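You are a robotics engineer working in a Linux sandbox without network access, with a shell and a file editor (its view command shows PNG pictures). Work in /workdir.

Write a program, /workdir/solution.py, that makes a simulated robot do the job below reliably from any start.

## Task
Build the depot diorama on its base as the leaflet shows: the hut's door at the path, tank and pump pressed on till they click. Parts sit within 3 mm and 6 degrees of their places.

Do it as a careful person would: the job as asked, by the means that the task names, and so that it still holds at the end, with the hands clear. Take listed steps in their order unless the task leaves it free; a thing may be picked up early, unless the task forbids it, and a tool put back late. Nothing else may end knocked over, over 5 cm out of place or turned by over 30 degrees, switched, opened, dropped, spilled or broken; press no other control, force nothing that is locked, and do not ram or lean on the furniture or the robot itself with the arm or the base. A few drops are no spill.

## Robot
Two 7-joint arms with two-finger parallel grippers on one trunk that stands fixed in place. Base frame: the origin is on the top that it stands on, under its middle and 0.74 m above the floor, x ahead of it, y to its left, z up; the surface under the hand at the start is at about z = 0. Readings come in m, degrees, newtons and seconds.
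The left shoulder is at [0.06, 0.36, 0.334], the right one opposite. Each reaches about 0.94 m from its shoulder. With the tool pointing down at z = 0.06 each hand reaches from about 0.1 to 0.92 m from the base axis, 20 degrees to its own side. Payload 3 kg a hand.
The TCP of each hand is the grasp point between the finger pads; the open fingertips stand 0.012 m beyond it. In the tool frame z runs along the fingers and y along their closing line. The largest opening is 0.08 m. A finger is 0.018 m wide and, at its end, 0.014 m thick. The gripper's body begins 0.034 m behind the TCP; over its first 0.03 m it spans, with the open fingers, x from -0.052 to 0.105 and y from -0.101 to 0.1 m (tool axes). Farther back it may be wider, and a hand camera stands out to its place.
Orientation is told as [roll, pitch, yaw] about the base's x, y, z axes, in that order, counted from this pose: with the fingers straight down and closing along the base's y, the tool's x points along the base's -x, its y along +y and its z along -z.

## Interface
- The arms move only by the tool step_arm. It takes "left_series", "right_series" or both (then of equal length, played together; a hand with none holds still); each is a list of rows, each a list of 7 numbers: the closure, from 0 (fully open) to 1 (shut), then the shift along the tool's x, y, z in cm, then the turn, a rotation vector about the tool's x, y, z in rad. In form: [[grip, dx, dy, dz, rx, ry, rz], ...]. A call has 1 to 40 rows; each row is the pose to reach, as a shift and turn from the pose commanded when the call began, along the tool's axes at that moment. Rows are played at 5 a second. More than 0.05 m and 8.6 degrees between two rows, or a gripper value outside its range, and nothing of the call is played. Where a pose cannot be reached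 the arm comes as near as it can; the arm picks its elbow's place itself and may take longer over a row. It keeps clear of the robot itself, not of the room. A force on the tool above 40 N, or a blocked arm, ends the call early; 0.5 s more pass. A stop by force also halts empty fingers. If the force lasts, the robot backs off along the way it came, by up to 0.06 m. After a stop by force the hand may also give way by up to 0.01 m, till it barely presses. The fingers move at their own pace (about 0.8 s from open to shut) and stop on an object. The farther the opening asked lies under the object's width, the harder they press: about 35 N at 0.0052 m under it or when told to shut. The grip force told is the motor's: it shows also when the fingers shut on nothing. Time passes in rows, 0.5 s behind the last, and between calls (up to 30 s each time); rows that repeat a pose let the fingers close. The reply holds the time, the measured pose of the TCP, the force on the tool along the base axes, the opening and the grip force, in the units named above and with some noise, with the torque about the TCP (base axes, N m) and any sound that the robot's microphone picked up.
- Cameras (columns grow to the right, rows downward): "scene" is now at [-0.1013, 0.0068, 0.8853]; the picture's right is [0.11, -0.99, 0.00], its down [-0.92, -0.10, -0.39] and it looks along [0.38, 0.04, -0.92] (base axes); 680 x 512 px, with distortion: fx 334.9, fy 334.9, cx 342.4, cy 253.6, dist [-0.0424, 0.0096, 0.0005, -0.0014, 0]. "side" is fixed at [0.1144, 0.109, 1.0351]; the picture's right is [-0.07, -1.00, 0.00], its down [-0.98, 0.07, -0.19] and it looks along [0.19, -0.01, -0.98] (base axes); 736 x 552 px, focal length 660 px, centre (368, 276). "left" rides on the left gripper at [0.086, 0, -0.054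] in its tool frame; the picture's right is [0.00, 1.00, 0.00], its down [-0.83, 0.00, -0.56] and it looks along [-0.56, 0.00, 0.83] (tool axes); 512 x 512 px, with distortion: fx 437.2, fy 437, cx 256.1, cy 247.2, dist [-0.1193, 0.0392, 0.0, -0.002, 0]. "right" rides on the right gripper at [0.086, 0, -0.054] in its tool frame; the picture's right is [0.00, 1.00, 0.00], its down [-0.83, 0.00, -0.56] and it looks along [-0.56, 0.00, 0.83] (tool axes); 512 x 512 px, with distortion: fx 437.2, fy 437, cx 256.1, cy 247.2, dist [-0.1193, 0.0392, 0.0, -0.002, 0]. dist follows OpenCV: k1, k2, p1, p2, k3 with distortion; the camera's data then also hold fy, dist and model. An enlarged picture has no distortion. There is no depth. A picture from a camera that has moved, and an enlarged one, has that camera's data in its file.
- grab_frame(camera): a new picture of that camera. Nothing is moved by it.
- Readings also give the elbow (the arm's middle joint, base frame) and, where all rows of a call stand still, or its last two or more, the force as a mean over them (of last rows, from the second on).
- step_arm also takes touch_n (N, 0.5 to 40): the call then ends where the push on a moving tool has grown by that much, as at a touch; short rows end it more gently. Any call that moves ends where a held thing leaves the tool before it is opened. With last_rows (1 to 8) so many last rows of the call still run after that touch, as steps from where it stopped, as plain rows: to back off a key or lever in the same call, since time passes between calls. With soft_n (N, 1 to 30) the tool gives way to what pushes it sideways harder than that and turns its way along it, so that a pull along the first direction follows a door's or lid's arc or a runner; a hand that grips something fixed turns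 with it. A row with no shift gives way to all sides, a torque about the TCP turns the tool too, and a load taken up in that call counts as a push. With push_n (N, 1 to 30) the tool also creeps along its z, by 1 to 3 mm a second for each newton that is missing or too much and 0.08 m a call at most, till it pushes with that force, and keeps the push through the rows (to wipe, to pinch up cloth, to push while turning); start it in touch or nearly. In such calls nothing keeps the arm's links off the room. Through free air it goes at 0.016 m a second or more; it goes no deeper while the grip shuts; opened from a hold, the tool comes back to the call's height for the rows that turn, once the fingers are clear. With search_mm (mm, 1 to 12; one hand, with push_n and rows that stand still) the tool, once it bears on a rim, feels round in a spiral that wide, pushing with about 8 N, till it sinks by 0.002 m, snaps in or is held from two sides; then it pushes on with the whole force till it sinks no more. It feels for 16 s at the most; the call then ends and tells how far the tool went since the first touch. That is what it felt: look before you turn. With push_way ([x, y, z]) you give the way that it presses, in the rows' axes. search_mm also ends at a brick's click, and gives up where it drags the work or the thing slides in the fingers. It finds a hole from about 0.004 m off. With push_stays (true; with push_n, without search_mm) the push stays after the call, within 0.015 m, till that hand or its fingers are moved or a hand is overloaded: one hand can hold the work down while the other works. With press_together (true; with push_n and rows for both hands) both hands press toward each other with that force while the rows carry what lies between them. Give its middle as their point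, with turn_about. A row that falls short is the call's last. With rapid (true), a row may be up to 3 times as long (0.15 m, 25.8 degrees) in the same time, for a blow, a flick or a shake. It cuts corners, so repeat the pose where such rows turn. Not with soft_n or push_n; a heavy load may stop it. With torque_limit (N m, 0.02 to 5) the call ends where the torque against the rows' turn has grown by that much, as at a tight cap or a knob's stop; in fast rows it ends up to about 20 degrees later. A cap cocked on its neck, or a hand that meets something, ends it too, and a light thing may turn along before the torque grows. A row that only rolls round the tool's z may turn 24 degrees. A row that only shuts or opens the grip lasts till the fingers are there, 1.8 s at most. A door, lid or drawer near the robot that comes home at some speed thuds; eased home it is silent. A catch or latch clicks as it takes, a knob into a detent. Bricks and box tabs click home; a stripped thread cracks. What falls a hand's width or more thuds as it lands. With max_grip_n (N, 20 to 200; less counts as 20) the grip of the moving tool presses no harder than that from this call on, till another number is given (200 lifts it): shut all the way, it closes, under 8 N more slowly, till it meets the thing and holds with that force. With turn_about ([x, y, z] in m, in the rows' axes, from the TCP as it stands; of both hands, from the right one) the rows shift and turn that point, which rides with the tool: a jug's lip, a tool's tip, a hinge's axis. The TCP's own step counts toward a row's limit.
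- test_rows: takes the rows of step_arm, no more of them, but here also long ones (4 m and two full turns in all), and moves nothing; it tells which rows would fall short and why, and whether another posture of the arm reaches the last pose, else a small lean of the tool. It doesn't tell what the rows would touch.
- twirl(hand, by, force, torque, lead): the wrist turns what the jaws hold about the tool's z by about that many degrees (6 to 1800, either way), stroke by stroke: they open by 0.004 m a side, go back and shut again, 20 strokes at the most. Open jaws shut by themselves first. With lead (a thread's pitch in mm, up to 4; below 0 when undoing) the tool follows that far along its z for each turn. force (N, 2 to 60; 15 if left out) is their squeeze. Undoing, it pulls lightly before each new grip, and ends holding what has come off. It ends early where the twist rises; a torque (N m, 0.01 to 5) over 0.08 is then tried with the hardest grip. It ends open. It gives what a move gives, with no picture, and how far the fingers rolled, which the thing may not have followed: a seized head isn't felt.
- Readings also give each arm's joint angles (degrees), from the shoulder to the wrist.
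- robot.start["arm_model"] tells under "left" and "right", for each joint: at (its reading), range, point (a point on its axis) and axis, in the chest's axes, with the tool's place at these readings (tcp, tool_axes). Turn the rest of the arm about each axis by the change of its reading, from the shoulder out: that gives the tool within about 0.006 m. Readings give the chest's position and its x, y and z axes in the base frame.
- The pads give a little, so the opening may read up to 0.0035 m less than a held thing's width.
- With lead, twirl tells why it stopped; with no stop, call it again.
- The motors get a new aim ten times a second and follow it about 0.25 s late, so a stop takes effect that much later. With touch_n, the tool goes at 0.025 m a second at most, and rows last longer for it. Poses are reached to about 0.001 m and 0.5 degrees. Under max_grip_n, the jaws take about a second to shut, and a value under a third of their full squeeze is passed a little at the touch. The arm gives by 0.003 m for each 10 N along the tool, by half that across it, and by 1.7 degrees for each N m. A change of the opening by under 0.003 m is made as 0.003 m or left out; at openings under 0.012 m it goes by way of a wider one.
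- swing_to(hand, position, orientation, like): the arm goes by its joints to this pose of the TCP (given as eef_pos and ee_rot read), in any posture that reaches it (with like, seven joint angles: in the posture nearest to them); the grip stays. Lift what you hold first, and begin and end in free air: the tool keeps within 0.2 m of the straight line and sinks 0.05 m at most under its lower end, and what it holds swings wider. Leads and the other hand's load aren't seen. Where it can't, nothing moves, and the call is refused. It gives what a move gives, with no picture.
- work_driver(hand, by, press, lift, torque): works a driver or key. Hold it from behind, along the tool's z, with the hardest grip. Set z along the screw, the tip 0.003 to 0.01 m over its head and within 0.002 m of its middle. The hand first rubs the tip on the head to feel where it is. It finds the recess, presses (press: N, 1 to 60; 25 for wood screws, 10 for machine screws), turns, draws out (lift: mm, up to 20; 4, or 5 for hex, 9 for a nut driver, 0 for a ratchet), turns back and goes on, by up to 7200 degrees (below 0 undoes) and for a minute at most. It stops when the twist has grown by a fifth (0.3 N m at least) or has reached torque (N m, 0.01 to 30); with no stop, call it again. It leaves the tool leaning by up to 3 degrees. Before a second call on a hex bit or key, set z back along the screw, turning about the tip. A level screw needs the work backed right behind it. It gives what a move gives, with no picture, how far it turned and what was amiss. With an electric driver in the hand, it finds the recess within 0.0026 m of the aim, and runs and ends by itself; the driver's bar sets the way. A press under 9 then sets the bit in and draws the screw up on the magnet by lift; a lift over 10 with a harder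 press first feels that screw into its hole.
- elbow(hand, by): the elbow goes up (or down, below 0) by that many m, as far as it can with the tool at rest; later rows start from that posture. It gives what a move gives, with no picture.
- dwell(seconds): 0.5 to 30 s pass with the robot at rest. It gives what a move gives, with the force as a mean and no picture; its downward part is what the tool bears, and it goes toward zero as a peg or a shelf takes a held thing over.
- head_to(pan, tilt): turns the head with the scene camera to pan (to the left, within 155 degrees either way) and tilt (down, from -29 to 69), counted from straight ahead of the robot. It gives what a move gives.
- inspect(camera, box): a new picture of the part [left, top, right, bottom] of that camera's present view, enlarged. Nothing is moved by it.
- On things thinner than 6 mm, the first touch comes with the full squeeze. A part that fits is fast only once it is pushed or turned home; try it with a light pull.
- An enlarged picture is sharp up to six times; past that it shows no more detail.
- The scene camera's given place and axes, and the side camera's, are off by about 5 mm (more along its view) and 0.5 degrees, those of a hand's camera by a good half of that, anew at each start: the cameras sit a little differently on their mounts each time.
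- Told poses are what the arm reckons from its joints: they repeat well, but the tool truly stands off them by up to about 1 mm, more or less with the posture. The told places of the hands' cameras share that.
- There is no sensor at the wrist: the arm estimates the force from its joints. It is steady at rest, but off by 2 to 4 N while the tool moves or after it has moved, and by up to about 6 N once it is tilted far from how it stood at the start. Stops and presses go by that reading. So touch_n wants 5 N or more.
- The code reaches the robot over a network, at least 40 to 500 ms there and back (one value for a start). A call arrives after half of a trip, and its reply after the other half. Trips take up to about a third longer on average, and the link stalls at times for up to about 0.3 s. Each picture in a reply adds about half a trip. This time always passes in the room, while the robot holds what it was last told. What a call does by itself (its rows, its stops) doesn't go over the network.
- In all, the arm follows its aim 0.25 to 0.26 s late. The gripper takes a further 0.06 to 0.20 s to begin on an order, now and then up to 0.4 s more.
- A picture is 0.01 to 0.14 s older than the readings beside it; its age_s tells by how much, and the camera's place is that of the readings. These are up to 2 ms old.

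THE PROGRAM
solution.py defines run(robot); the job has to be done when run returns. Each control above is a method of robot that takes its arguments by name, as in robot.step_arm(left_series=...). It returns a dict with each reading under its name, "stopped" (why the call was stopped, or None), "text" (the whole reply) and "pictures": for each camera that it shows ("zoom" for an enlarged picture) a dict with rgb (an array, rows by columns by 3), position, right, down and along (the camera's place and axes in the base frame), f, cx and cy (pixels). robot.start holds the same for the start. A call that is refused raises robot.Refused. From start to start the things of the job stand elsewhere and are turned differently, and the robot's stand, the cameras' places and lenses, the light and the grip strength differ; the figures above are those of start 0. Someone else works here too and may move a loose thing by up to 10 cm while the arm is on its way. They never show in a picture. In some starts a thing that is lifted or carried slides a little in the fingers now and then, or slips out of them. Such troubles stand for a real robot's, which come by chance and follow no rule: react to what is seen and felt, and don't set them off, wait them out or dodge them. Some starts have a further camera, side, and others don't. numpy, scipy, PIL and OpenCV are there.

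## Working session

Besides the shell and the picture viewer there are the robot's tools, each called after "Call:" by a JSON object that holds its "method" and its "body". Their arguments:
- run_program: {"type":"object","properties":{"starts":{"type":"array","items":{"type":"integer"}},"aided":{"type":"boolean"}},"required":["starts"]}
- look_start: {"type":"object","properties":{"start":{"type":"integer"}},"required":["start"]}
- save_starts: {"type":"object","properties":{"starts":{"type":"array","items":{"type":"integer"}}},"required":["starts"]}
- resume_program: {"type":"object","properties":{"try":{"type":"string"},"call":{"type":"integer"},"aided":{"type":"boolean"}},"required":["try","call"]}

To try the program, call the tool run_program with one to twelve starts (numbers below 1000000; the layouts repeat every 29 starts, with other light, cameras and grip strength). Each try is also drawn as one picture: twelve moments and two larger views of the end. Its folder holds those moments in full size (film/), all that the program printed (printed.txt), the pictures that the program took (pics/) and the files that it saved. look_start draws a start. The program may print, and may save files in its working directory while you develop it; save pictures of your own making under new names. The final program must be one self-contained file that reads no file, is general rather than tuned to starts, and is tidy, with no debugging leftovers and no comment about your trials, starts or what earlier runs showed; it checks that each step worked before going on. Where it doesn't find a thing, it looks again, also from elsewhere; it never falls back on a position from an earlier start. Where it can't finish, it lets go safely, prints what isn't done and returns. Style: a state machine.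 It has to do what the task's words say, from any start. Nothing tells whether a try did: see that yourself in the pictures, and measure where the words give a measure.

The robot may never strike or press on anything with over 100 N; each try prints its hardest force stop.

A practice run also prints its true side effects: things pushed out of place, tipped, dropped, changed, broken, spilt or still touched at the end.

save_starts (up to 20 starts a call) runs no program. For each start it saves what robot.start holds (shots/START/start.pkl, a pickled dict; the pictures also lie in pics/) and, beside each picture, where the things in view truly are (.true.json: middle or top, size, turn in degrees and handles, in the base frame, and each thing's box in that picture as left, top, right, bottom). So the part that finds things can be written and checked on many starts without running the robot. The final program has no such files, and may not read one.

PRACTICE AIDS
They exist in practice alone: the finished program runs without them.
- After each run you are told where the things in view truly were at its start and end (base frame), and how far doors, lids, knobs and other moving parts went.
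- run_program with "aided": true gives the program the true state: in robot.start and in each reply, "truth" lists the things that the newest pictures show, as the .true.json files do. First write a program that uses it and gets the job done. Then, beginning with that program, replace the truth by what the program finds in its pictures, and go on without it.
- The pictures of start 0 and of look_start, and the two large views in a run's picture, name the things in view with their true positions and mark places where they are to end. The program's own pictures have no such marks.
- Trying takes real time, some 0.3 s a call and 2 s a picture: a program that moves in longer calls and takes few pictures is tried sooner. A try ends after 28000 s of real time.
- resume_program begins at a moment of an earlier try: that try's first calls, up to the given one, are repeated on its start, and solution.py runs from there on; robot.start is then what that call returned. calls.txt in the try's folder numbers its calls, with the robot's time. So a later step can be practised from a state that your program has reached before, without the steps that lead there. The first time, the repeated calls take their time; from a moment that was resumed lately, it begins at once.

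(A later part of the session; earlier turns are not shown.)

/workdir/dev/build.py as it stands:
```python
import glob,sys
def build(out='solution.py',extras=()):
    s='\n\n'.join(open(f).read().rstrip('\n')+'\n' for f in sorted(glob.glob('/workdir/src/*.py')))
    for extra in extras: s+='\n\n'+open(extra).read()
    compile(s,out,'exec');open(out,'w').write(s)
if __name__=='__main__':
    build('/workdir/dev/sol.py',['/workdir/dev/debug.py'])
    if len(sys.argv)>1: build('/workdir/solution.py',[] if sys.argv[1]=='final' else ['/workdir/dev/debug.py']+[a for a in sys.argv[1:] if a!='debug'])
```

View /tmp/o.png

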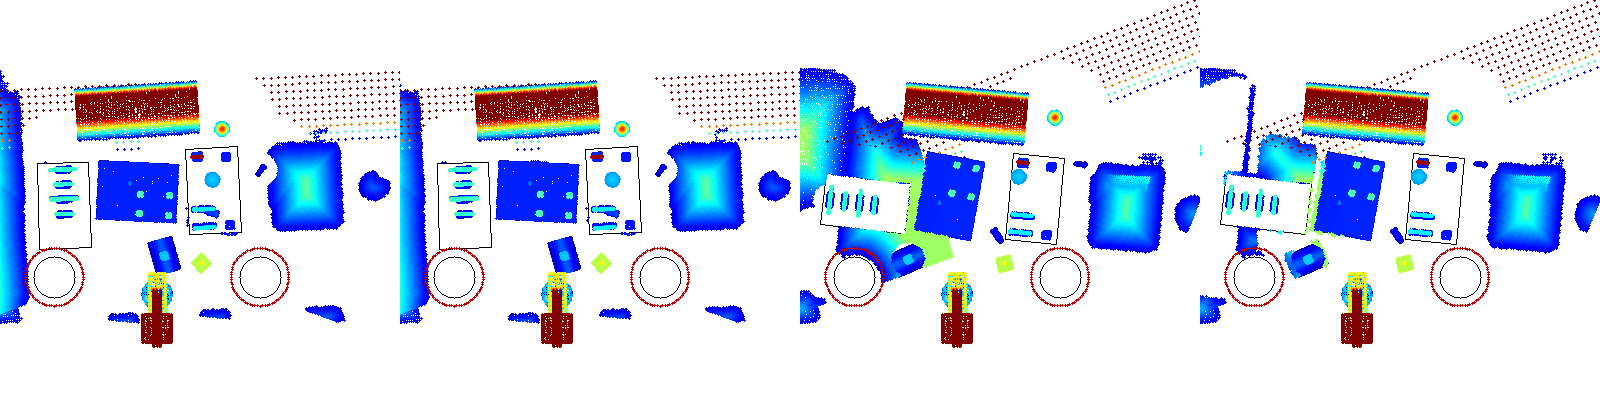

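```bash
cd /workdir; cat src/f_search.py
```

```text
# ------------------------------------------------ finding things in pictures

FLOORS = [MATERIALS.index(m) for m in ('table', 'board', 'ground', 'grass', 'stone')]
SCREENS = [MATERIALS.index(m) for m in ('robot', 'rubber', 'paper', 'figure')]
STRANGE = 9.0  # the misfit of a colour that no known body explains
CELL = 2.5 * MM


class Balls:
    """An arm as a body that hides things."""

    def __init__(self, centres, radii):
        self.centres, self.radii = centres, radii

    def cast(self, origin, rays):
        to = self.centres - origin
        along = rays @ to.T
        hit = ((to * to).sum(1) - along ** 2 < self.radii ** 2) & (along > 0)
        ray = np.flatnonzero(hit.any(1))
        depth = np.where(hit[ray], along[ray], np.inf).min(1)
        return ray, depth, np.full(len(ray), MATERIALS.index('robot')), np.tile(Z, (len(ray), 1))


def lattice(low, high, step):
    return np.stack(np.meshgrid(*(np.arange(a, b, step) for a, b in zip(low, high))), -1)


def best_of(scored, count):
    return sorted(scored, key=lambda entry: -entry[0])[:count]


def colour_gain(view, bodies):
    """The gain that gives the floors in a view their true colours, or None if it shows too little of them.

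    Spots of floor vote for it. A gain that tints strongly counts less, for it may come from a top of another colour.
    """
    pixels = lattice((8, 8), view.size - 8, view.size[0] / 28).reshape(-1, 2)
    body, _, material, normal = trace(bodies + view.screens, view.eye, view.rays(pixels))
    floor = (body >= 0) & np.isin(material, FLOORS[:3]) & (normal[:, 2] > 0.9)
    columns, rows = pixels[floor].astype(int).T
    gains = np.log(ALBEDO[material[floor]] / (cv2.blur(view.rgb, (5, 5))[rows, columns] + 0.5))
    level = gains.mean(1, keepdims=True)
    likely = (np.abs(gains - level).max(1) < 0.2) & (np.abs(level[:, 0]) < 1)
    gains, tints, spread = gains[likely], (gains - level)[likely], ((gains - level) / 0.04 + level / 0.35)[likely]
    alike = np.linalg.norm(spread[:, None] - spread, axis=-1) < 1
    votes = (alike.sum(1) >= 25) * (alike @ np.exp(-(tints ** 2).sum(1) / 0.1 ** 2))
    return np.exp(np.median(gains[alike[votes.argmax()]], axis=0)) if votes.max(initial=0) > 3 else None


def resting_turns(kind):
    """For each way that a thing can rest, the orientations to try; and the degrees between them."""
    if kind == 'leaflet':
        return [[turn(Z, -90 + yaw) for yaw in (0, -10, 10, -20, 20, -30, 30)]], 10
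    step = 10 if kind in FIXTURES else 15
    upright = [turn(Z, yaw) for yaw in range(0, 360 // (FOLDS[kind] or 360), step)]
    return [upright] + [[turn(Z, yaw) @ turn(*lie) for yaw in range(0, 360, step)] for lie in LIES.get(kind, ())], step


def set_on(solid, rotation, place, level):
    """The pose of a body so turned, with its centre over a place and its lowest point on a level."""
    centre = apply(rotation, solid.centre)
    return shift(*(place[:2] - centre[:2]), level - apply(rotation, solid.outer)[:, 2].min()) @ rotation


class Sketch:
    """A view in coarse cells, set against what the known bodies would show there."""

    def __init__(self, view, bodies, cell):
        self.view = view
        across = view.size[0] * view.pixel_size(view.on_level(view.size / 2, 0))
        self.stride = view.size[0] / np.clip(across / cell, 100, 260)
        self.shape = tuple((view.size / self.stride).astype(int)[::-1])
        small = cv2.resize(view.image, None, fx=1 / self.stride, fy=1 / self.stride, interpolation=cv2.INTER_AREA)
        self.tones = tone(small[:self.shape[0], :self.shape[1]]).reshape(-1, 3)
        self.rays = view.rays(self.pixels(lattice((0, 0), self.shape[::-1], 1).reshape(-1, 2)))
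        self.depth, self.level = np.full(len(self.rays), np.inf), np.zeros(len(self.rays))
        self.misfit, self.hidden = np.zeros(len(self.rays)), np.ones(len(self.rays), bool)
        self.material, self.likeness = np.full(len(self.rays), -1), {}
        self.add(bodies + view.screens)

    @property
    def strange(self):
        return ((self.misfit >= STRANGE) & ~self.hidden).reshape(self.shape)

    def pixels(self, cells):
        return (cells + 0.5) * self.stride - 0.5

    def add(self, bodies):
        _, depth, material, normal = trace(bodies, self.view.eye, self.rays)
        new = depth < self.depth
        self.depth[new], self.material[new] = depth[new], material[new]
        self.hidden[new] = np.isin(material[new], SCREENS)
        self.misfit[new] = np.minimum(unlike(self.tones[new], shaded(material[new], normal[new])), STRANGE)
        floor = new & np.isin(material, FLOORS)
        self.level[floor] = self.view.eye[2] + depth[floor] * self.rays[floor, 2]

    def evidence(self, kind):
        """For each material of a thing and each cell, how much better (to 1) or worse (to -1) it would explain that.

        The maps have an empty border, and the last one is for what lies beside the thing.
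        """
        maps = np.zeros((len(MATERIALS) + 1, *np.add(self.shape, 2)), np.float32)
        for material in set(LOOKS[kind].materials):
            if material not in self.likeness:
                self.likeness[material] = np.minimum.reduce(
                    [unlike(self.tones, tone(light * ALBEDO[material])) for light in (0.62, 1)]).clip(0, 1.3 * STRANGE)
            better = (self.misfit - self.likeness[material]) / (self.misfit + self.likeness[material] + 1)
            explained = (self.material == material) & (better > 0)
            maps[material, 1:-1, 1:-1] = np.where(self.hidden | explained, 0, better).reshape(self.shape)
        maps[-1] = -maps.max(0) * (kind not in FIXTURES)
        return maps

    def span(self, length):
        """A length on the table in the view's middle, as an odd number of cells."""
        return int(length / self.view.pixel_size(self.view.on_level(self.view.size / 2, 0)) / self.stride) | 1

    def disc(self, size):
        return cv2.getStructuringElement(cv2.MORPH_ELLIPSE, (self.span(size),) * 2)

    def patches(self):
        """Cells that the known bodies explain badly, with the small gaps between them."""
        odd = ((self.misfit > STRANGE / 3) & ~self.hidden).reshape(self.shape)
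        return cv2.morphologyEx(odd.astype(np.uint8), cv2.MORPH_CLOSE, self.disc(0.02))

    def clutter(self):
        """Cells in patches that are larger than any part."""
        patches = self.patches()
        core = cv2.blur(patches.astype(np.float32), (self.span(0.13),) * 2, borderType=cv2.BORDER_REPLICATE) > 0.75
        return (cv2.dilate(core.astype(np.uint8), self.disc(0.1)) & patches).astype(bool)

    def heaps(self):
        """Points on the clutter, which is taken to grow toward its middles."""
        clutter = self.clutter()
        inward = cv2.distanceTransform(clutter.astype(np.uint8), cv2.DIST_L2, 3)[clutter] / self.span(1.0)
        points = self.view.on_level(self.pixels(np.argwhere(clutter)[:, ::-1]), 0.01)
        return np.c_[points[:, :2], np.minimum(0.012 + 0.45 * inward, 0.08)]

    def cells(self, points):
        """The numbers of the cells that show points, or that are nearest to them."""
        cells = np.clip(self.view.project(points) / self.stride, 0, np.subtract(self.shape[::-1], 1)).astype(int)
        return cells[..., 1] * self.shape[1] + cells[..., 0]

    def bare(self, points):
        """At which points on the table, and round them, the view shows nothing but the table."""
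        free = (self.material == FLOORS[0]) & (cv2.dilate(self.patches(), self.disc(0.02)).ravel() == 0)
        return self.view.shows(points) & free[self.cells(points)]

    def stencil(self, solid, pose):
        """Cells spread over a body's picture, their materials, the cells of a rim round it, and each one's area."""
        corners = (self.view.project(apply(pose, solid.outer)) + 0.5) / self.stride - 0.5
        step = np.sqrt(np.prod(np.ptp(corners, axis=0)) / 500)
        near = int(1.2 / step) + 1
        cells = lattice(corners.min(0) - (near + 2) * step, corners.max(0) + (near + 2) * step, step)
        body, _, material, _ = trace([(solid, pose)], self.view.eye, self.view.rays(self.pixels(cells)).reshape(-1, 3))
        away = cv2.distanceTransform((body < 0).reshape(cells.shape[:2]).astype(np.uint8), cv2.DIST_L2, 3)
        return cells[away == 0], material[body == 0], cells[(away > near) & (away <= near + 2)], step ** 2

    def slide(self, solid, pose, maps, reach):
        """The best of the places within reach (m) of a pose: its evidence in m2 and as a share, and the pose."""
        cells, material, rim, area = self.stencil(solid, pose)
        centre = apply(pose, solid.centre)
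        moves = np.c_[lattice((-5, -5), (6, 6), 1).reshape(-1, 2) * reach / 5, np.zeros(121)]
        steps = (self.view.project(centre + moves) - self.view.project(centre)) / self.stride
        slid = np.clip((np.r_[cells, rim] + steps[:, None]).round().astype(int) + 1, 0, np.add(self.shape[::-1], 1))
        scores = maps[np.r_[material, np.full(len(rim), -1)], slid[..., 1], slid[..., 0]].sum(1)
        best = scores.argmax()
        return (scores[best] * area * (self.stride * self.view.pixel_size(centre)) ** 2,
                scores[best] / max(len(cells), 1), shift(*moves[best]) @ pose)

    def likely_spots(self, kind, maps, most, least):
        """(pixel, floor's level) of cells that have a thing's colours around them, and little else that is strange."""
        def around(cells, size):
            return cv2.blur(cells.astype(np.float32), (size | 1,) * 2, borderType=cv2.BORDER_CONSTANT)

        solid = LOOKS[kind]
        width, middle = self.span(1.6 * solid.radius), self.view.on_level(self.view.size / 2, 0)
        votes, promise = np.clip(3 * maps[:, 1:-1, 1:-1] - 0.6, 0, 1), np.zeros(self.shape)
        for lie in resting_turns(kind)[0]:
            _, materials, _, area = self.stencil(solid, set_on(solid, lie[0], middle, 0))
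            shares = np.sqrt(np.bincount(materials) * area) / width
            present = sum(np.tanh(around(votes[m], width) / shares[m] ** 2) * shares[m] for m in set(materials))
            promise = np.maximum(promise, present / max(shares.sum(), 1e-9))
        promise *= (1 - around(self.strange & (votes.max(0) == 0), 2 * width)) ** 2
        if kind not in FIXTURES:
            promise *= 1 - 0.75 * around(self.clutter(), width)
        promise = around(promise, width // 2)
        for _ in range(most):
            row, column = np.unravel_index(promise.argmax(), self.shape)
            if promise[row, column] < least:
                return
            cv2.circle(promise, (int(column), int(row)), int(0.8 * width), 0, -1)
            yield self.pixels(np.array([column, row])), self.level.reshape(self.shape)[row, column]

    def candidates(self, kind):
        """Poses in which a thing at rest would explain strange cells; the best first."""
        solid, maps, (turns, step), found = LOOKS[kind], self.evidence(kind), resting_turns(kind), []
        for pixel, level in self.likely_spots(kind, maps, 5, 0.05):
            here = []
            for lie in turns:
                place = self.view.on_level(pixel, apply(set_on(solid, lie[0], Z, level), solid.centre)[2])
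                tries = [self.slide(solid, set_on(solid, rotation, place, level), maps, 0.55 * solid.radius)
                         for rotation in lie]
                for _, share, pose in best_of(tries, 2):
                    turned = [about(apply(pose, solid.centre), turn(Z, step * k / 3)) @ pose for k in (-1, 0, 1)]
                    if share > 0:
                        here += best_of([self.slide(solid, p, maps, 0.1 * solid.radius) for p in turned], 1)
            found += best_of(here, 3)
        return [pose for _, share, pose in best_of(found, 8) if share > 0.1]


class Clue:
    """What a sketch tells of a part that lies near a place in any attitude."""

    def __init__(self, sketch, kind, place):
        self.sketch, self.view, self.solid = sketch, sketch.view, SOLIDS[kind]
        plain = sketch.evidence(kind)[:-1, 1:-1, 1:-1].max(0) < 0.25
        self.away = np.sqrt(cv2.distanceTransform(plain.astype(np.uint8), cv2.DIST_L2, 3)).ravel()
        passing = np.linalg.norm(np.cross(sketch.rays, place - self.view.eye), axis=1)
        self.near = np.flatnonzero((passing < 1.3 * self.solid.radius + 0.02) & ~sketch.hidden)

    def stray(self, points):
        """How far points lie off the cells that have the part's colours. Hidden points count as a little off."""
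        cells = self.sketch.cells(points)
        behind = np.linalg.norm(points - self.view.eye, axis=-1) > self.sketch.depth[cells] + 3 * MM
        return np.where(behind | self.sketch.hidden[cells], 2, self.away[cells])

    def gain(self, pose):
        """How much of the view's misfit the part would take away in a pose."""
        sketch = self.sketch
        _, depth, material, normal = trace([(self.solid, pose)], self.view.eye, sketch.rays[self.near])
        shown = depth < sketch.depth[self.near]
        misfit = unlike(sketch.tones[self.near[shown]], shaded(material[shown], normal[shown]))
        return (sketch.misfit[self.near[shown]] - np.minimum(misfit, STRANGE)).sum()


def free_candidates(solid, clues, place, count=300):
    """Poses near a place that agree with several clues, climbed to from random ones; then other attitudes there."""
    turns = Rotation.from_quat(DICE.normal(size=(count, 4))).as_matrix()
    poses, least = np.array([frame(rot, place) for rot in turns]), np.inf
    for spread in np.geomspace(1, 0.08, 100):
        tries = poses @ [from_twist(step) for step in DICE.normal(0, spread * np.repeat([0.01, 0.5], 3), (count, 6))]
        points = (solid.sparse - solid.centre) @ tries[:, :3, :3].swapaxes(1, 2) + tries[:, None, :3, 3]
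        costs = sum(clue.stray(points).mean(1) for clue in clues)
        poses, least = np.where((costs < least)[:, None, None], tries, poses), np.minimum(costs, least)
    best = sorted(poses, key=lambda pose: -sum(clue.gain(pose @ shift(*-solid.centre)) for clue in clues))[:12]
    return np.array(best + [frame(rot, np.mean(best, 0)[:3, 3]) for rot in turns[:120]]) @ shift(*-solid.centre)
```

```bash
cd /workdir/dev; python3 build.py debug; python3 lint.py
```

```text
unused globals ['_']
unused attrs ['gravity']
long lines 0 of 3087
```

Call:
{"method": "run_program", "body": {"starts": [74,77,79,81,82,83,84,85,86,87,88,89]}}

```text
start 74: the program ran to its end; ended at 897 s after 550 calls; force stops 0; side effects: none; picture: runs/032_start74/film.png
truly, at the start (base frame, m): diorama base middle [0.377, 0.103, 0.034], turned -101.0 degrees; door wall middle [0.404, 0.364, 0.036], turned -95.0 degrees; window wall middle [0.507, 0.355, 0.036], turned -95.0 degrees; end wall middle [0.352, 0.368, 0.036], turned -95.0 degrees; end wall middle [0.456, 0.359, 0.036], turned -95.0 degrees; hut roof middle [0.12, 0.163, 0.024], turned 47.0 degrees; stove pipe middle [0.442, -0.187, 0.029], turned 110.0 degrees; tower trestle middle [0.122, 0.004, 0.048], turned -50.0 degrees; telegraph pole middle [0.463, -0.121, 0.078], turned -95.0 degrees; fir tree middle [0.502, -0.326, 0.063], turned -38.0 degrees; picket fence middle [0.219, -0.114, 0.033], turned -95.0 degrees; picket fence middle [0.279, -0.119, 0.033], turned -95.0 degrees; water tank middle [0.326, -0.228, 0.029], turned -166.0 degrees; fuel pump middle [0.26, -0.223, 0.017], turned 152.0 degrees; diorama leaflet middle [0.634, 0.095, 0.133], turned -96.0 degrees; nose case middle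 [0.403, -0.472, 0.024], turned -95.0 degrees
truly, at the end (base frame, m): diorama base middle [0.377, 0.103, 0.034], turned -101.0 degrees; door wall middle [0.397, 0.162, 0.052], turned 79.0 degrees; window wall middle [0.464, 0.149, 0.052], turned -101.0 degrees; end wall middle [0.44, 0.204, 0.052], turned 169.0 degrees; end wall middle [0.421, 0.106, 0.052], turned 169.0 degrees; hut roof middle [0.43, 0.155, 0.097], turned 79.0 degrees; stove pipe middle [0.429, 0.155, 0.128], turned 174.0 degrees; tower trestle middle [0.42, 0.031, 0.058], turned -101.0 degrees; telegraph pole middle [0.366, 0.224, 0.08], turned -101.0 degrees; fir tree middle [0.351, 0.002, 0.073], turned -171.0 degrees; picket fence middle [0.296, 0.117, 0.035], turned -101.0 degrees; picket fence middle [0.278, 0.029, 0.035], turned -101.0 degrees; water tank middle [0.42, 0.031, 0.115], turned 115.0 degrees; fuel pump middle [0.344, 0.081, 0.05], turned -179.0 degrees
Could not bring it to its goal: stopped (right hand): the held thing left the tool; the commanded pose is now the measured one.
Could not go to the part and check that it is still there: the tank has been moved.
Could not grip it and lift it: the tank did not come up.
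Could not see whether it still sits in the fingers as it was gripped: the tank has slipped out.
The diorama is built.

start 77: the program ran to its end; ended at 805 s after 488 calls; force stops 0; side effects: none; picture: runs/032_start77/film.png
truly, at the start (base frame, m): diorama base middle [0.342, 0.028, 0.034], turned 170.0 degrees; door wall middle [0.391, 0.25, 0.036], turned -97.0 degrees; window wall middle [0.494, 0.238, 0.036], turned -97.0 degrees; end wall middle [0.339, 0.256, 0.036], turned -97.0 degrees; end wall middle [0.442, 0.244, 0.036], turned -97.0 degrees; hut roof middle [0.12, 0.172, 0.024], turned 114.0 degrees; stove pipe middle [0.456, -0.432, 0.006], turned 167.0 degrees; tower trestle middle [0.106, -0.164, 0.048], turned -167.0 degrees; telegraph pole middle [0.461, -0.23, 0.078], turned -95.0 degrees; fir tree middle [0.619, -0.343, 0.063], turned -148.0 degrees; picket fence middle [0.217, -0.221, 0.033], turned -95.0 degrees; picket fence middle [0.276, -0.226, 0.033], turned -95.0 degrees; water tank middle [0.413, -0.213, 0.029], turned -168.0 degrees; fuel pump middle [0.203, -0.143, 0.009], turned 125.0 degrees; nose case middle [0.398, -0.58, 0.024], turned -95.0 degrees; propeller middle [0.303, -0.493, 0.016], turned -5.0 degrees
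truly, at the end (base frame, m): diorama base middle [0.342, 0.028, 0.034], turned 170.0 degrees; door wall middle [0.402, 0.009, 0.052], turned 170.0 degrees; window wall middle [0.39, -0.058, 0.052], turned -11.0 degrees; end wall middle [0.445, -0.034, 0.052], turned 80.0 degrees; end wall middle [0.346, -0.016, 0.052], turned -100.0 degrees; hut roof middle [0.395, -0.024, 0.097], turned 170.0 degrees; stove pipe middle [0.395, -0.024, 0.128], turned 96.0 degrees; tower trestle middle [0.272, -0.016, 0.058], turned -100.0 degrees; telegraph pole middle [0.463, 0.04, 0.08], turned 170.0 degrees; fir tree middle [0.241, 0.052, 0.073], turned 60.0 degrees; picket fence middle [0.355, 0.109, 0.035], turned 169.0 degrees; picket fence middle [0.267, 0.125, 0.035], turned 170.0 degrees; water tank middle [0.272, -0.016, 0.115], turned -172.0 degrees; fuel pump middle [0.32, 0.06, 0.05], turned -8.0 degrees
The diorama is built.

start 79: the program ran to its end; ended at 899 s after 518 calls; force stops 0; side effects: none; picture: runs/032_start79/film.png
truly, at the start (base frame, m): diorama base middle [0.359, 0.07, 0.034], turned 87.0 degrees; door wall middle [0.333, 0.326, 0.036], turned -88.0 degrees; window wall middle [0.437, 0.33, 0.036], turned -88.0 degrees; end wall middle [0.281, 0.325, 0.036], turned -88.0 degrees; end wall middle [0.385, 0.328, 0.036], turned -88.0 degrees; hut roof middle [0.134, -0.025, 0.024], turned -164.0 degrees; stove pipe middle [0.425, -0.366, 0.006], turned -130.0 degrees; tower trestle middle [0.113, -0.152, 0.048], turned 42.0 degrees; telegraph pole middle [0.481, -0.139, 0.078], turned -87.0 degrees; fir tree middle [0.584, -0.227, 0.063], turned -135.0 degrees; picket fence middle [0.238, -0.164, 0.033], turned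 -87.0 degrees; picket fence middle [0.298, -0.161, 0.033], turned -87.0 degrees; water tank middle [0.401, -0.192, 0.029], turned -74.0 degrees; fuel pump middle [0.275, -0.19, 0.017], turned 73.0 degrees; yard parts board middle [0.362, -0.196, 0.012], turned -87.0 degrees; propeller middle [0.363, -0.421, 0.016], turned 3.0 degrees
truly, at the end (base frame, m): diorama base middle [0.359, 0.07, 0.034], turned 87.0 degrees; door wall middle [0.348, 0.009, 0.052], turned -93.0 degrees; window wall middle [0.279, 0.012, 0.052], turned -93.0 degrees; end wall middle [0.311, -0.04, 0.052], turned 177.0 degrees; end wall middle [0.316, 0.06, 0.052], turned 177.0 degrees; hut roof middle [0.314, 0.009, 0.097], turned 87.0 degrees; stove pipe middle [0.314, 0.009, 0.128], turned -112.0 degrees; tower trestle middle [0.306, 0.135, 0.058], turned -93.0 degrees; telegraph pole middle [0.387, -0.048, 0.08], turned -93.0 degrees; fir tree middle [0.37, 0.173, 0.073], turned -137.0 degrees; picket fence middle [0.441, 0.067, 0.035], turned -93.0 degrees; picket fence middle [0.446, 0.158, 0.035], turned -93.0 degrees; water tank middle [0.306, 0.135, 0.115], turned 112.0 degrees; fuel pump middle [0.388, 0.096, 0.05], turned -34.0 degrees
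Could not go to the part and check that it is still there: the trestle has been moved.
The diorama is built.

start 81: the program ran to its end; ended at 1089 s after 523 calls; force stops 0; side effects: none; picture: runs/032_start81/film.png
truly, at the start (base frame, m): diorama base middle [0.367, 0.127, 0.034], turned -95.0 degrees; door wall middle [0.384, 0.402, 0.036], turned -91.0 degrees; window wall middle [0.488, 0.4, 0.036], turned -91.0 degrees; end wall middle [0.332, 0.403, 0.036], turned -91.0 degrees; end wall middle [0.436, 0.401, 0.036], turned -91.0 degrees; hut roof middle [0.25, 0.5, 0.031], turned 131.0 degrees; stove pipe middle [0.206, -0.27, 0.006], turned 126.0 degrees; tower trestle middle [0.194, 0.088, 0.048], turned 33.0 degrees; telegraph pole middle [0.465, -0.095, 0.078], turned -95.0 degrees; fir tree middle [0.351, -0.08, 0.071], turned 174.0 degrees; picket fence middle [0.221, -0.086, 0.033], turned -95.0 degrees; picket fence middle [0.281, -0.091, 0.033], turned -95.0 degrees; water tank middle [0.25, -0.202, 0.029], turned -58.0 degrees; fuel pump middle [0.156, -0.071, 0.009], turned 162.0 degrees; diorama leaflet middle [0.635, 0.117, 0.133], turned -98.0 degrees; yard parts board middle [0.339, -0.135, 0.012], turned -95.0 degrees
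truly, at the end (base frame, m): diorama base middle [0.367, 0.126, 0.034], turned -95.0 degrees; door wall middle [0.38, 0.187, 0.052], turned 85.0 degrees; window wall middle [0.447, 0.181, 0.052], turned 85.0 degrees; end wall middle [0.418, 0.234, 0.052], turned 175.0 degrees; end wall middle [0.409, 0.134, 0.052], turned 175.0 degrees; hut roof middle [0.414, 0.183, 0.097], turned 85.0 degrees; stove pipe middle [0.414, 0.183, 0.128], turned -116.0 degrees; tower trestle middle [0.417, 0.059, 0.058], turned -95.0 degrees; telegraph pole middle [0.342, 0.244, 0.08], turned -95.0 degrees; fir tree middle [0.352, 0.022, 0.073], turned 110.0 degrees; picket fence middle [0.285, 0.13, 0.035], turned -95.0 degrees; picket fence middle [0.277, 0.041, 0.035], turned -95.0 degrees; water tank middle [0.417, 0.059, 0.115], turned 168.0 degrees; fuel pump middle [0.336, 0.1, 0.05], turned 72.0 degrees
Could not line it up with its seat: the door wall may have slid in the fingers.
The diorama is built.

start 82: the program ran to its end; ended at 847 s after 474 calls; force stops 0; side effects: none; picture: runs/032_start82/film.png
truly, at the start (base frame, m): diorama base middle [0.334, 0.182, 0.034], turned -83.0 degrees; door wall middle [0.327, 0.455, 0.036], turned -86.0 degrees; window wall middle [0.431, 0.461, 0.036], turned -86.0 degrees; end wall middle [0.275, 0.451, 0.036], turned -86.0 degrees; end wall middle [0.379, 0.458, 0.036], turned -86.0 degrees; hut roof middle [0.164, 0.49, 0.032], turned -172.0 degrees; stove pipe middle [0.281, -0.012, 0.029], turned 9.0 degrees; tower trestle middle [0.367, -0.009, 0.056], turned -117.0 degrees; telegraph pole middle [0.493, -0.027, 0.078], turned -85.0 degrees; fir tree middle [0.599, -0.088, 0.063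], turned -35.0 degrees; picket fence middle [0.251, -0.061, 0.033], turned -85.0 degrees; picket fence middle [0.31, -0.056, 0.033], turned -85.0 degrees; water tank middle [0.405, -0.112, 0.029], turned 31.0 degrees; fuel pump middle [0.344, -0.077, 0.017], turned -10.0 degrees; diorama leaflet middle [0.613, 0.332, 0.133], turned -87.0 degrees; hut parts board middle [0.305, 0.453, 0.011], turned -86.0 degrees
truly, at the end (base frame, m): diorama base middle [0.333, 0.18, 0.034], turned -83.0 degrees; door wall middle [0.333, 0.243, 0.052], turned -83.0 degrees; window wall middle [0.401, 0.252, 0.052], turned 98.0 degrees; end wall middle [0.361, 0.297, 0.052], turned -173.0 degrees; end wall middle [0.373, 0.197, 0.052], turned -173.0 degrees; hut roof middle [0.367, 0.248, 0.097], turned 97.0 degrees; stove pipe middle [0.367, 0.248, 0.128], turned 84.0 degrees; tower trestle middle [0.397, 0.126, 0.058], turned -173.0 degrees; telegraph pole middle [0.285, 0.291, 0.08], turned -83.0 degrees; fir tree middle [0.341, 0.076, 0.073], turned 56.0 degrees; picket fence middle [0.252, 0.168, 0.035], turned 98.0 degrees; picket fence middle [0.264, 0.078, 0.035], turned -82.0 degrees; water tank middle [0.397, 0.126, 0.115], turned 58.0 degrees; fuel pump middle [0.309, 0.149, 0.05], turned 36.0 degrees
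The diorama is built.

start 83: the program ran to its end; ended at 1087 s after 583 calls; force stops 0; side effects: none; picture: runs/032_start83/film.png
truly, at the start (base frame, m): diorama base middle [0.324, 0.441, 0.034], turned -83.0 degrees; door wall middle [0.319, 0.724, 0.036], turned -84.0 degrees; window wall middle [0.422, 0.734, 0.036], turned -84.0 degrees; end wall middle [0.267, 0.718, 0.036], turned -84.0 degrees; end wall middle [0.37, 0.729, 0.036], turned -84.0 degrees; hut roof middle [0.054, 0.578, 0.024], turned 135.0 degrees; stove pipe middle [0.075, 0.137, 0.006], turned 123.0 degrees; tower trestle middle [0.033, 0.208, 0.043], turned 119.0 degrees; telegraph pole middle [0.467, 0.259, 0.078], turned -84.0 degrees; fir tree middle [0.261, 0.056, 0.063], turned -32.0 degrees; picket fence middle [0.226, 0.22, 0.033], turned -84.0 degrees; picket fence middle [0.285, 0.226, 0.033], turned -84.0 degrees; water tank middle [0.422, 0.18, 0.029], turned -20.0 degrees; fuel pump middle [0.326, 0.15, 0.017], turned -45.0 degrees; nose case middle [0.474, -0.098, 0.024], turned -84.0 degrees; propeller middle [0.364, -0.031, 0.016], turned 6.0 degrees
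truly, at the end (base frame, m): diorama base middle [0.347, 0.458, 0.034], turned -83.0 degrees; door wall middle [0.348, 0.521, 0.052], turned -83.0 degrees; window wall middle [0.416, 0.529, 0.052], turned 97.0 degrees; end wall middle [0.376, 0.575, 0.052], turned 7.0 degrees; end wall middle [0.388, 0.475, 0.052], turned 7.0 degrees; hut roof middle [0.381, 0.525, 0.097], turned 97.0 degrees; stove pipe middle [0.381, 0.525, 0.128], turned 55.0 degrees; tower trestle middle [0.41, 0.403, 0.058], turned -174.0 degrees; telegraph pole middle [0.3, 0.57, 0.08], turned 97.0 degrees; fir tree middle [0.353, 0.355, 0.073], turned -145.0 degrees; picket fence middle [0.266, 0.447, 0.035], turned -83.0 degrees; picket fence middle [0.277, 0.357, 0.035], turned -83.0 degrees; water tank middle [0.41, 0.403, 0.115], turned 92.0 degrees; fuel pump middle [0.323, 0.427, 0.05], turned 60.0 degrees
Could not go to the part and check that it is still there: the pole has been moved.
The diorama is built.

start 84: the program ran to its end; ended at 880 s after 518 calls; force stops 0; side effects: none; picture: runs/032_start84/film.png
truly, at the start (base frame, m): diorama base middle [0.319, 0.376, 0.034], turned -79.0 degrees; door wall middle [0.335, 0.646, 0.036], turned -88.0 degrees; window wall middle [0.439, 0.65, 0.036], turned -88.0 degrees; end wall middle [0.283, 0.645, 0.036], turned -88.0 degrees; end wall middle [0.387, 0.648, 0.036], turned -88.0 degrees; hut roof middle [0.016, 0.541, 0.024], turned -117.0 degrees; stove pipe middle [0.291, -0.044, 0.006], turned 95.0 degrees; tower trestle middle [0.448, -0.018, 0.048], turned -25.0 degrees; telegraph pole middle [0.451, 0.172, 0.078], turned -88.0 degrees; fir tree middle [0.161, -0.028, 0.063], turned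 -110.0 degrees; picket fence middle [0.207, 0.15, 0.033], turned -88.0 degrees; picket fence middle [0.267, 0.152, 0.033], turned -88.0 degrees; water tank middle [0.377, 0.074, 0.029], turned -13.0 degrees; fuel pump middle [0.3, 0.068, 0.017], turned 90.0 degrees; diorama leaflet middle [0.59, 0.389, 0.133], turned -90.0 degrees; hut parts board middle [0.313, 0.646, 0.011], turned -88.0 degrees
truly, at the end (base frame, m): diorama base middle [0.352, 0.375, 0.034], turned -89.0 degrees; door wall middle [0.359, 0.437, 0.052], turned -89.0 degrees; window wall middle [0.427, 0.438, 0.052], turned 91.0 degrees; end wall middle [0.392, 0.488, 0.052], turned -179.0 degrees; end wall middle [0.394, 0.387, 0.052], turned -179.0 degrees; hut roof middle [0.393, 0.438, 0.097], turned -88.0 degrees; stove pipe middle [0.393, 0.438, 0.128], turned -89.0 degrees; tower trestle middle [0.41, 0.314, 0.058], turned -179.0 degrees; telegraph pole middle [0.315, 0.49, 0.08], turned 91.0 degrees; fir tree middle [0.348, 0.271, 0.073], turned -174.0 degrees; picket fence middle [0.27, 0.371, 0.035], turned -89.0 degrees; picket fence middle [0.272, 0.281, 0.035], turned -89.0 degrees; water tank middle [0.41, 0.314, 0.115], turned 61.0 degrees; fuel pump middle [0.325, 0.346, 0.05], turned -7.0 degrees
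The diorama is built.

start 85: the program ran to its end; ended at 1047 s after 594 calls; force stops 0; side effects: none; picture: runs/032_start85/film.png
truly, at the start (base frame, m): diorama base middle [0.387, 0.484, 0.034], turned -94.0 degrees; door wall middle [0.408, 0.75, 0.036], turned -98.0 degrees; window wall middle [0.511, 0.735, 0.036], turned -98.0 degrees; end wall middle [0.357, 0.757, 0.036], turned -98.0 degrees; end wall middle [0.46, 0.743, 0.036], turned -98.0 degrees; hut roof middle [0.135, 0.508, 0.024], turned -52.0 degrees; stove pipe middle [0.301, 0.253, 0.029], turned 89.0 degrees; tower trestle middle [0.402, 0.211, 0.056], turned -119.0 degrees; telegraph pole middle [0.456, 0.229, 0.078], turned -92.0 degrees; fir tree middle [0.182, 0.104, 0.071], turned 72.0 degrees; picket fence middle [0.212, 0.224, 0.033], turned -92.0 degrees; picket fence middle [0.272, 0.222, 0.033], turned -92.0 degrees; water tank middle [0.351, 0.102, 0.029], turned 29.0 degrees; fuel pump middle [0.254, 0.123, 0.017], turned 50.0 degrees; nose case middle [0.414, -0.106, 0.024], turned -96.0 degrees; propeller middle [0.32, -0.018, 0.016], turned -6.0 degrees
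truly, at the end (base frame, m): diorama base middle [0.386, 0.484, 0.034], turned -94.0 degrees; door wall middle [0.399, 0.545, 0.052], turned -94.0 degrees; window wall middle [0.466, 0.541, 0.052], turned -94.0 degrees; end wall middle [0.436, 0.593, 0.052], turned -4.0 degrees; end wall middle [0.429, 0.493, 0.052], turned 176.0 degrees; hut roof middle [0.433, 0.542, 0.097], turned -94.0 degrees; stove pipe middle [0.433, 0.542, 0.128], turned -19.0 degrees; tower trestle middle [0.438, 0.419, 0.058], turned -94.0 degrees; telegraph pole middle [0.36, 0.602, 0.08], turned -94.0 degrees; fir tree middle [0.374, 0.38, 0.073], turned 113.0 degrees; picket fence middle [0.305, 0.488, 0.035], turned 86.0 degrees; picket fence middle [0.299, 0.398, 0.035], turned -94.0 degrees; water tank middle [0.438, 0.419, 0.115], turned 146.0 degrees; fuel pump middle [0.357, 0.458, 0.05], turned -43.0 degrees
Could not line it up with its seat: the end wall may have slid in the fingers.
Could not grip it and lift it: the roof did not come up.
Could not go to the part and check that it is still there: the tank has been moved.
Could not go to the part and check that it is still there: there is no room at the pump.
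The diorama is built.

start 86: the program ran to its end; ended at 840 s after 509 calls; force stops 0; side effects: none; picture: runs/032_start86/film.png
truly, at the start (base frame, m): diorama base middle [0.393, 0.16, 0.034], turned -94.0 degrees; door wall middle [0.358, 0.427, 0.036], turned -93.0 degrees; window wall middle [0.462, 0.422, 0.036], turned -93.0 degrees; end wall middle [0.306, 0.429, 0.036], turned -93.0 degrees; end wall middle [0.41, 0.425, 0.036], turned -93.0 degrees; hut roof middle [0.151, 0.143, 0.024], turned 96.0 degrees; stove pipe middle [0.457, -0.132, 0.029], turned 48.0 degrees; tower trestle middle [0.159, -0.214, 0.048], turned 63.0 degrees; telegraph pole middle [0.495, -0.044, 0.078], turned -92.0 degrees; fir tree middle [0.516, -0.235, 0.063], turned -162.0 degrees; picket fence middle [0.25, -0.05, 0.033], turned -92.0 degrees; picket fence middle [0.31, -0.052, 0.033], turned -92.0 degrees; water tank middle [0.376, -0.159, 0.029], turned -95.0 degrees; fuel pump middle [0.27, -0.115, 0.017], turned -92.0 degrees; diorama leaflet middle [0.649, 0.194, 0.133], turned -91.0 degrees; yard parts board middle [0.371, -0.092, 0.012], turned -92.0 degrees
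truly, at the end (base frame, m): diorama base middle [0.393, 0.16, 0.034], turned -94.0 degrees; door wall middle [0.406, 0.222, 0.052], turned -94.0 degrees; window wall middle [0.474, 0.217, 0.052], turned 86.0 degrees; end wall middle [0.443, 0.269, 0.052], turned 176.0 degrees; end wall middle [0.436, 0.169, 0.052], turned 176.0 degrees; hut roof middle [0.44, 0.22, 0.097], turned -94.0 degrees; stove pipe middle [0.44, 0.22, 0.128], turned -173.0 degrees; tower trestle middle [0.445, 0.094, 0.058], turned 86.0 degrees; telegraph pole middle [0.368, 0.278, 0.08], turned -94.0 degrees; fir tree middle [0.38, 0.057, 0.073], turned 127.0 degrees; picket fence middle [0.312, 0.164, 0.035], turned 86.0 degrees; picket fence middle [0.305, 0.075, 0.035], turned -94.0 degrees; water tank middle [0.445, 0.094, 0.115], turned 54.0 degrees; fuel pump middle [0.363, 0.135, 0.05], turned -104.0 degrees
Could not bring it to its goal: stopped (left hand): the held thing left the tool; the commanded pose is now the measured one.
Could not grip it and lift it: the pump did not come up.
The diorama is built.

start 87: the program ran to its end; ended at 970 s after 573 calls; force stops 0; side effects: none; picture: runs/032_start87/film.png
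truly, at the start (base frame, m): diorama base middle [0.341, 0.143, 0.034], turned -98.0 degrees; door wall middle [0.353, 0.423, 0.036], turned -94.0 degrees; window wall middle [0.457, 0.416, 0.036], turned -94.0 degrees; end wall middle [0.302, 0.427, 0.036], turned -94.0 degrees; end wall middle [0.405, 0.42, 0.036], turned -94.0 degrees; hut roof middle [0.118, 0.164, 0.024], turned 141.0 degrees; stove pipe middle [0.491, -0.18, 0.011], turned 25.0 degrees; tower trestle middle [0.16, 0.008, 0.048], turned 146.0 degrees; telegraph pole middle [0.458, -0.071, 0.078], turned -95.0 degrees; fir tree middle [0.423, -0.205, 0.071], turned 12.0 degrees; picket fence middle [0.214, -0.064, 0.033], turned -95.0 degrees; picket fence middle [0.274, -0.069, 0.033], turned -95.0 degrees; water tank middle [0.342, -0.148, 0.029], turned 160.0 degrees; fuel pump middle [0.045, -0.116, 0.009], turned -166.0 degrees; diorama leaflet middle [0.622, 0.11, 0.133], turned -97.0 degrees; yard parts board middle [0.332, -0.112, 0.012], turned -95.0 degrees
truly, at the end (base frame, m): diorama base middle [0.341, 0.143, 0.034], turned -98.0 degrees; door wall middle [0.357, 0.203, 0.052], turned 82.0 degrees; window wall middle [0.425, 0.195, 0.052], turned -98.0 degrees; end wall middle [0.397, 0.248, 0.052], turned 172.0 degrees; end wall middle [0.384, 0.149, 0.052], turned 173.0 degrees; hut roof middle [0.391, 0.199, 0.097], turned 82.0 degrees; stove pipe middle [0.391, 0.199, 0.128], turned -174.0 degrees; tower trestle middle [0.388, 0.074, 0.058], turned 172.0 degrees; telegraph pole middle [0.322, 0.262, 0.08], turned -98.0 degrees; fir tree middle [0.321, 0.041, 0.073], turned -60.0 degrees; picket fence middle [0.259, 0.152, 0.035], turned 82.0 degrees; picket fence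 middle [0.248, 0.063, 0.035], turned -98.0 degrees; water tank middle [0.388, 0.074, 0.115], turned -101.0 degrees; fuel pump middle [0.309, 0.119, 0.05], turned 5.0 degrees
Could not choose the hand and the grip: no grip on the pipe has room.
Could not ease it in and push it home: the tank does not go in.
The diorama is built.

start 88: the program ran to its end; ended at 858 s after 546 calls; force stops 3, the hardest at 62 N; side effects: none; picture: runs/032_start88/film.png
truly, at the start (base frame, m): diorama base middle [0.328, 0.283, 0.034], turned -28.0 degrees; door wall middle [0.385, 0.557, 0.036], turned -94.0 degrees; window wall middle [0.489, 0.55, 0.036], turned -94.0 degrees; end wall middle [0.333, 0.56, 0.036], turned -94.0 degrees; end wall middle [0.437, 0.553, 0.036], turned -94.0 degrees; hut roof middle [0.139, 0.533, 0.024], turned 39.0 degrees; stove pipe middle [0.311, -0.12, 0.006], turned 70.0 degrees; tower trestle middle [0.048, 0.189, 0.048], turned -4.0 degrees; telegraph pole middle [0.464, 0.061, 0.078], turned -94.0 degrees; fir tree middle [0.383, 0.067, 0.071], turned 6.0 degrees; picket fence middle [0.22, 0.062, 0.033], turned -94.0 degrees; picket fence middle [0.28, 0.059, 0.033], turned -94.0 degrees; water tank middle [0.412, -0.013, 0.029], turned 121.0 degrees; fuel pump middle [0.291, -0.054, 0.017], turned 102.0 degrees; hut parts board middle [0.363, 0.558, 0.011], turned -94.0 degrees; diorama leaflet middle [0.631, 0.255, 0.133], turned -93.0 degrees
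truly, at the end (base frame, m): diorama base middle [0.329, 0.283, 0.034], turned -28.0 degrees; door wall middle [0.277, 0.319, 0.052], turned 152.0 degrees; window wall middle [0.309, 0.379, 0.052], turned 152.0 degrees; end wall middle [0.249, 0.372, 0.052], turned -118.0 degrees; end wall middle [0.337, 0.326, 0.052], turned -118.0 degrees; hut roof middle [0.293, 0.348, 0.097], turned -28.0 degrees; stove pipe middle [0.293, 0.348, 0.128], turned 108.0 degrees; tower trestle middle [0.409, 0.304, 0.058], turned 63.0 degrees; telegraph pole middle [0.21, 0.307, 0.08], turned -27.0 degrees; fir tree middle [0.418, 0.23, 0.073], turned -111.0 degrees; picket fence middle [0.293, 0.21, 0.035], turned 152.0 degrees; picket fence middle [0.373, 0.168, 0.035], turned -28.0 degrees; water tank middle [0.409, 0.304, 0.115], turned -84.0 degrees; fuel pump middle [0.34, 0.245, 0.05], turned 59.0 degrees
Could not line it up with its seat: the window wall may have slid in the fingers.
Could not line it up with its seat: the door wall may have slid in the fingers.
Could not grip it and lift it: the trestle did not come up.
Could not see whether it still sits in the fingers as it was gripped: the trestle has slipped out.
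Could not go to the part and check that it is still there: the tank has been moved.
Could not go to the part and check that it is still there: the tank has been moved.
The diorama is built.

start 89: the program ran to its end; ended at 1003 s after 513 calls; force stops 0; side effects: none; picture: runs/032_start89/film.png
truly, at the start (base frame, m): diorama base middle [0.394, 0.287, 0.034], turned -90.0 degrees; door wall middle [0.357, 0.549, 0.036], turned -94.0 degrees; window wall middle [0.461, 0.541, 0.036], turned -94.0 degrees; end wall middle [0.305, 0.553, 0.036], turned -94.0 degrees; end wall middle [0.409, 0.545, 0.036], turned -94.0 degrees; hut roof middle [0.215, 0.516, 0.032], turned -19.0 degrees; stove pipe middle [0.24, 0.272, 0.007], turned 45.0 degrees; tower trestle middle [0.177, 0.185, 0.048], turned 174.0 degrees; telegraph pole middle [0.474, 0.079, 0.078], turned -94.0 degrees; fir tree middle [0.553, -0.051, 0.063], turned 58.0 degrees; picket fence middle [0.229, 0.082, 0.033], turned -94.0 degrees; picket fence middle [0.289, 0.078, 0.033], turned -94.0 degrees; water tank middle [0.349, 0.001, 0.029], turned -99.0 degrees; fuel pump middle [0.129, 0.008, 0.009], turned -164.0 degrees; diorama leaflet middle [0.632, 0.281, 0.133], turned -94.0 degrees; hut parts board middle [0.335, 0.551, 0.011], turned -94.0 degrees
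truly, at the end (base frame, m): diorama base middle [0.394, 0.287, 0.034], turned -90.0 degrees; door wall middle [0.402, 0.349, 0.052], turned 90.0 degrees; window wall middle [0.47, 0.349, 0.052], turned -90.0 degrees; end wall middle [0.436, 0.399, 0.052], turned 180.0 degrees; end wall middle [0.436, 0.299, 0.052], turned 0.0 degrees; hut roof middle [0.436, 0.349, 0.097], turned 90.0 degrees; stove pipe middle [0.437, 0.349, 0.128], turned 103.0 degrees; tower trestle middle [0.45, 0.225, 0.058], turned 180.0 degrees; telegraph pole middle [0.36, 0.403, 0.08], turned -90.0 degrees; fir tree middle [0.387, 0.183, 0.073], turned 101.0 degrees; picket fence middle [0.312, 0.285, 0.035], turned -90.0 degrees; picket fence middle [0.311, 0.195, 0.035], turned -90.0 degrees; water tank middle [0.45, 0.225, 0.115], turned -91.0 degrees; fuel pump middle [0.366, 0.259, 0.05], turned -132.0 degrees
Could not bring it to its goal: stopped (left hand): the held thing left the tool; the commanded pose is now the measured one.
Could not go to the part and check that it is still there: there is no room at the pipe.
The diorama is built.
```

```bash
cd /workdir; rm -rf bak/src_032; cp -r src bak/src_032; grep -l "hardest press" runs/032_*/log.txt; cat dev/lg.py; cat dev/f.sh; grep -n -i "stopped" runs/032_start88/log.txt | cut -c1-260 | head -30
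```

```text
"""python3 dev/lg.py RUN [a-b] : short log (states, troubles) or the full log of states a..b"""
import sys,re,glob
def rundir(r): return glob.glob(f'/workdir/runs/*{r}')[-1] if 'start' in r else sorted(glob.glob(f'/workdir/runs/*_start{r}'))[-1]
L=open(rundir(sys.argv[1])+'/log.txt').read().split('\n')
def tidy(l):
    l=re.sub(r'''"(left|right) joints allow[^\]]*\],? ?''','',l).replace("{'taken': ''}",'').replace('{}','');l=re.sub(r' +',' ',l).replace('[ ','[').replace(' ]',']');return l[:int(260)]
if len(sys.argv)>2:
    for rg in sys.argv[2:]:
        a,b=map(int,(rg+'-'+rg).split('-')[:2]);n=0
        for l in L:
            m=re.match(r'\[(\d+)\]',l);n=int(m[1]) if m else n
            if a<=n<=b and 'grab_frame' not in l: print(tidy(l))
else:
    out='';n=0
    for l in L:
        m=re.match(r'\[(\d+)\] (\w+) (.*) call=(\d+) t=(\d+)',l)
        if m:
            n=m[1]
            if m[2]=='LOCATE' and last=='CHOOSE' or m[2] in('INSPECT','FINISH'): out+=f'\n[{n}] t={m[5]} {m[3] or m[2]}:'
            if m[2] in('PRESS','REST','OFFER','SLIDE','VERIFY','NUDGE'): out+=f' {m[2]}[{n}]'
            last=m[2]
        elif l.startswith('!!'): out+=f" ![{n}]{l.split(': ',1)[-1][:60]}"
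        elif l.startswith('    witness'): out+=f' W[{n}]'+tidy(l.split('foot')[1]).strip()
        elif l.startswith('    TRUTH'): out+=' T'+l[10:].replace(',','').replace('0.','.')
        elif 'REFUSED' in l: out+=f' R[{n}]'
        elif 'search_mm' in l: out+=' S'
        elif 'click' in l: out+=' click'
        elif l.startswith('    shortfall'): out+=' sf'+l.split()[1]
        elif l.startswith('    move') and last=='PLAN': w=l.split();out+=f' {w[2][0]}{w[4]}/{w[6]}'
        elif l.startswith('    on seat') and last=='CHECK': out+=' '+tidy(l.split('deg')[1]).replace('True','').replace('False','unfelt')
        elif 'Error' in l: out+='\n'+l
    print(out)
python3 /workdir/dev/lg.py "$@" | grep -v "swing_to [lr] [^s]*$" | sed 's/ T\[[^]]*\]//; s/step_arm //; s/ rows[0-9]*//; s/ in row [0-9]* ([a-z]* hand)//' | cut -c1-${W:-150}
251:  52 step_arm {'touch_n': 10} l [308.63 378.95  75.94] F[-0.9 -2.   3.8] o4.9 rows14 T[0.29 0.12 0.37] stopped in row 14 (left hand): touch 
334:  82 step_arm {'touch_n': 10} l [249.07 373.65  74.44] F[ 0.2 -0.5 -0.4] o4.9 rows14 T[0.2  0.06 0.17] stopped in row 14 (left hand): touch 
406:  111 step_arm {'touch_n': 6} l [337.32 325.98 111.86] F[ 0.9 -1.  -0.5] o4.9 rows6 T[ 0.12 -0.01  0.03] stopped in row 4 (left hand): touch 
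407:  112 step_arm {'push_n': 12, 'search_mm': 2} l [337.42 326.18  68.46] F[-1.2 -0.9  1.2] o4.9 rows5 T[ 0.08 -0.15  0.21] stopped in row 5 (left hand): the force on the tool passed its limit at 62 N (the readings are from after the stop) {'the left tool wen
408:  113 step_arm {'touch_n': 10} l [337.42 326.09  68.37] F[-1.7 -0.2  1.3] o4.9 rows2 T[ 0.04 -0.27  0.23] stopped in row 2 (left hand): the force on the tool passed its limit at 48 N (the readings are from after the stop) {'stops so far': '2, the hardest a
409:  114 step_arm {'push_n': 12} l [337.42 326.09  68.27] F[-1.1  0.3  0.6] o4.9 rows5 T[ 0.13 -0.15  0.12] stopped in row 2 (left hand): the force on the tool passed its limit at 50 N (the readings are from after the stop) {'stops so far': '3, the hardest at
531:  159 step_arm {'touch_n': 6} l [278.01 318.77 117.81] F[-0.4 -0.9  1.4] o4.9 rows6 T[ 0.09 -0.32  0.25] stopped in row 6 (left hand): touch {'stops so far': '3, the hardest at 62 N'}
532:  160 step_arm {'push_n': 12, 'search_mm': 2} l [277.91 319.07  75.31] F[-0.1  0.5 -0.3] o4.9 rows5 T[ 0.01 -0.13  0.39] stopped in row 5 (left hand): it sank and bears again, or is held from two sides {'the left tool went since the first touch': [0.0004, 
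618:  201 step_arm {'touch_n': 6} l [294.87 347.6  115.02] F[-0.8  1.3  0.2] o22.0 rows6 T[ 0.05 -0.19  0.11] stopped in row 6 (left hand): touch {'stops so far': '3, the hardest at 62 N'}
619:  202 step_arm {'touch_n': 10} l [294.97 347.7  114.92] F[-2.   0.4  7.7] o22.0 rows2 T[ 0.23 -0.47  0.  ] stopped in row 2 (left hand): touch {'stops so far': '3, the hardest at 62 N'}
795:  276 step_arm {'touch_n': 25} r [ 47.48 188.36 115.38] F[ 0.3 -0.8  0.2] o3.4 rows7 T[-0.13 -0.1  -0.08] stopped in row 7 (right hand): the held thing left the tool {'stops so far': '3, the hardest at 62 N'}
892:  325 step_arm {'touch_n': 6} r [409.82 305.46 104.29] F[ 0.4 -0.4  1.5] o45.2 rows7 T[0.   0.06 0.15] stopped in row 6 (right hand): touch {'stops so far': '3, the hardest at 62 N'}
893:  326 step_arm {'push_n': 12, 'search_mm': 4} r [409.42 304.66  90.19] F[ 2.3 -0.7  1.5] o45.2 rows5 T[ 0.11  0.18 -0.1 ] stopped in row 5 (right hand): it sank and bears again, or is held from two sides {'the right tool went since the first touch': [0.000
1073:  374 step_arm {'touch_n': 7} r [283.45 -59.01  26.48] F[ 0.1 -2.1  2.4] o32.7 rows9 T[ 0.2  -0.17 -0.22] stopped in row 9 (right hand): touch {'stops so far': '3, the hardest at 62 N'}
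1169:  410 step_arm {'touch_n': 10} l [340.81 243.47  63.11] F[-2.   0.3 -0.1] o16.3 rows3 T[ 0.15 -0.15 -0.12] stopped in row 3 (left hand): touch {'stops so far': '3, the hardest at 62 N'}
1366:  484 step_arm {'touch_n': 10} r [212.25 307.28 132.15] F[ 1.  -0.8  1.2] o6.8 rows4 T[ 0.02  0.15 -0.21] stopped in row 4 (right hand): touch {'stops so far': '3, the hardest at 62 N'}
1433:  510 step_arm {'touch_n': 10} r [303.86 203.68  50.86] F[ 1.9 -1.9  0.5] o4.6 rows4 T[0.14 0.17 0.01] stopped in row 4 (right hand): touch {'stops so far': '3, the hardest at 62 N'}
1503:  536 step_arm {'touch_n': 10} r [361.74 173.8   51.42] F[-1.9 -1.7  0.8] o4.6 rows5 T[ 0.09 -0.21  0.11] stopped in row 5 (right hand): touch {'stops so far': '3, the hardest at 62 N'}
```

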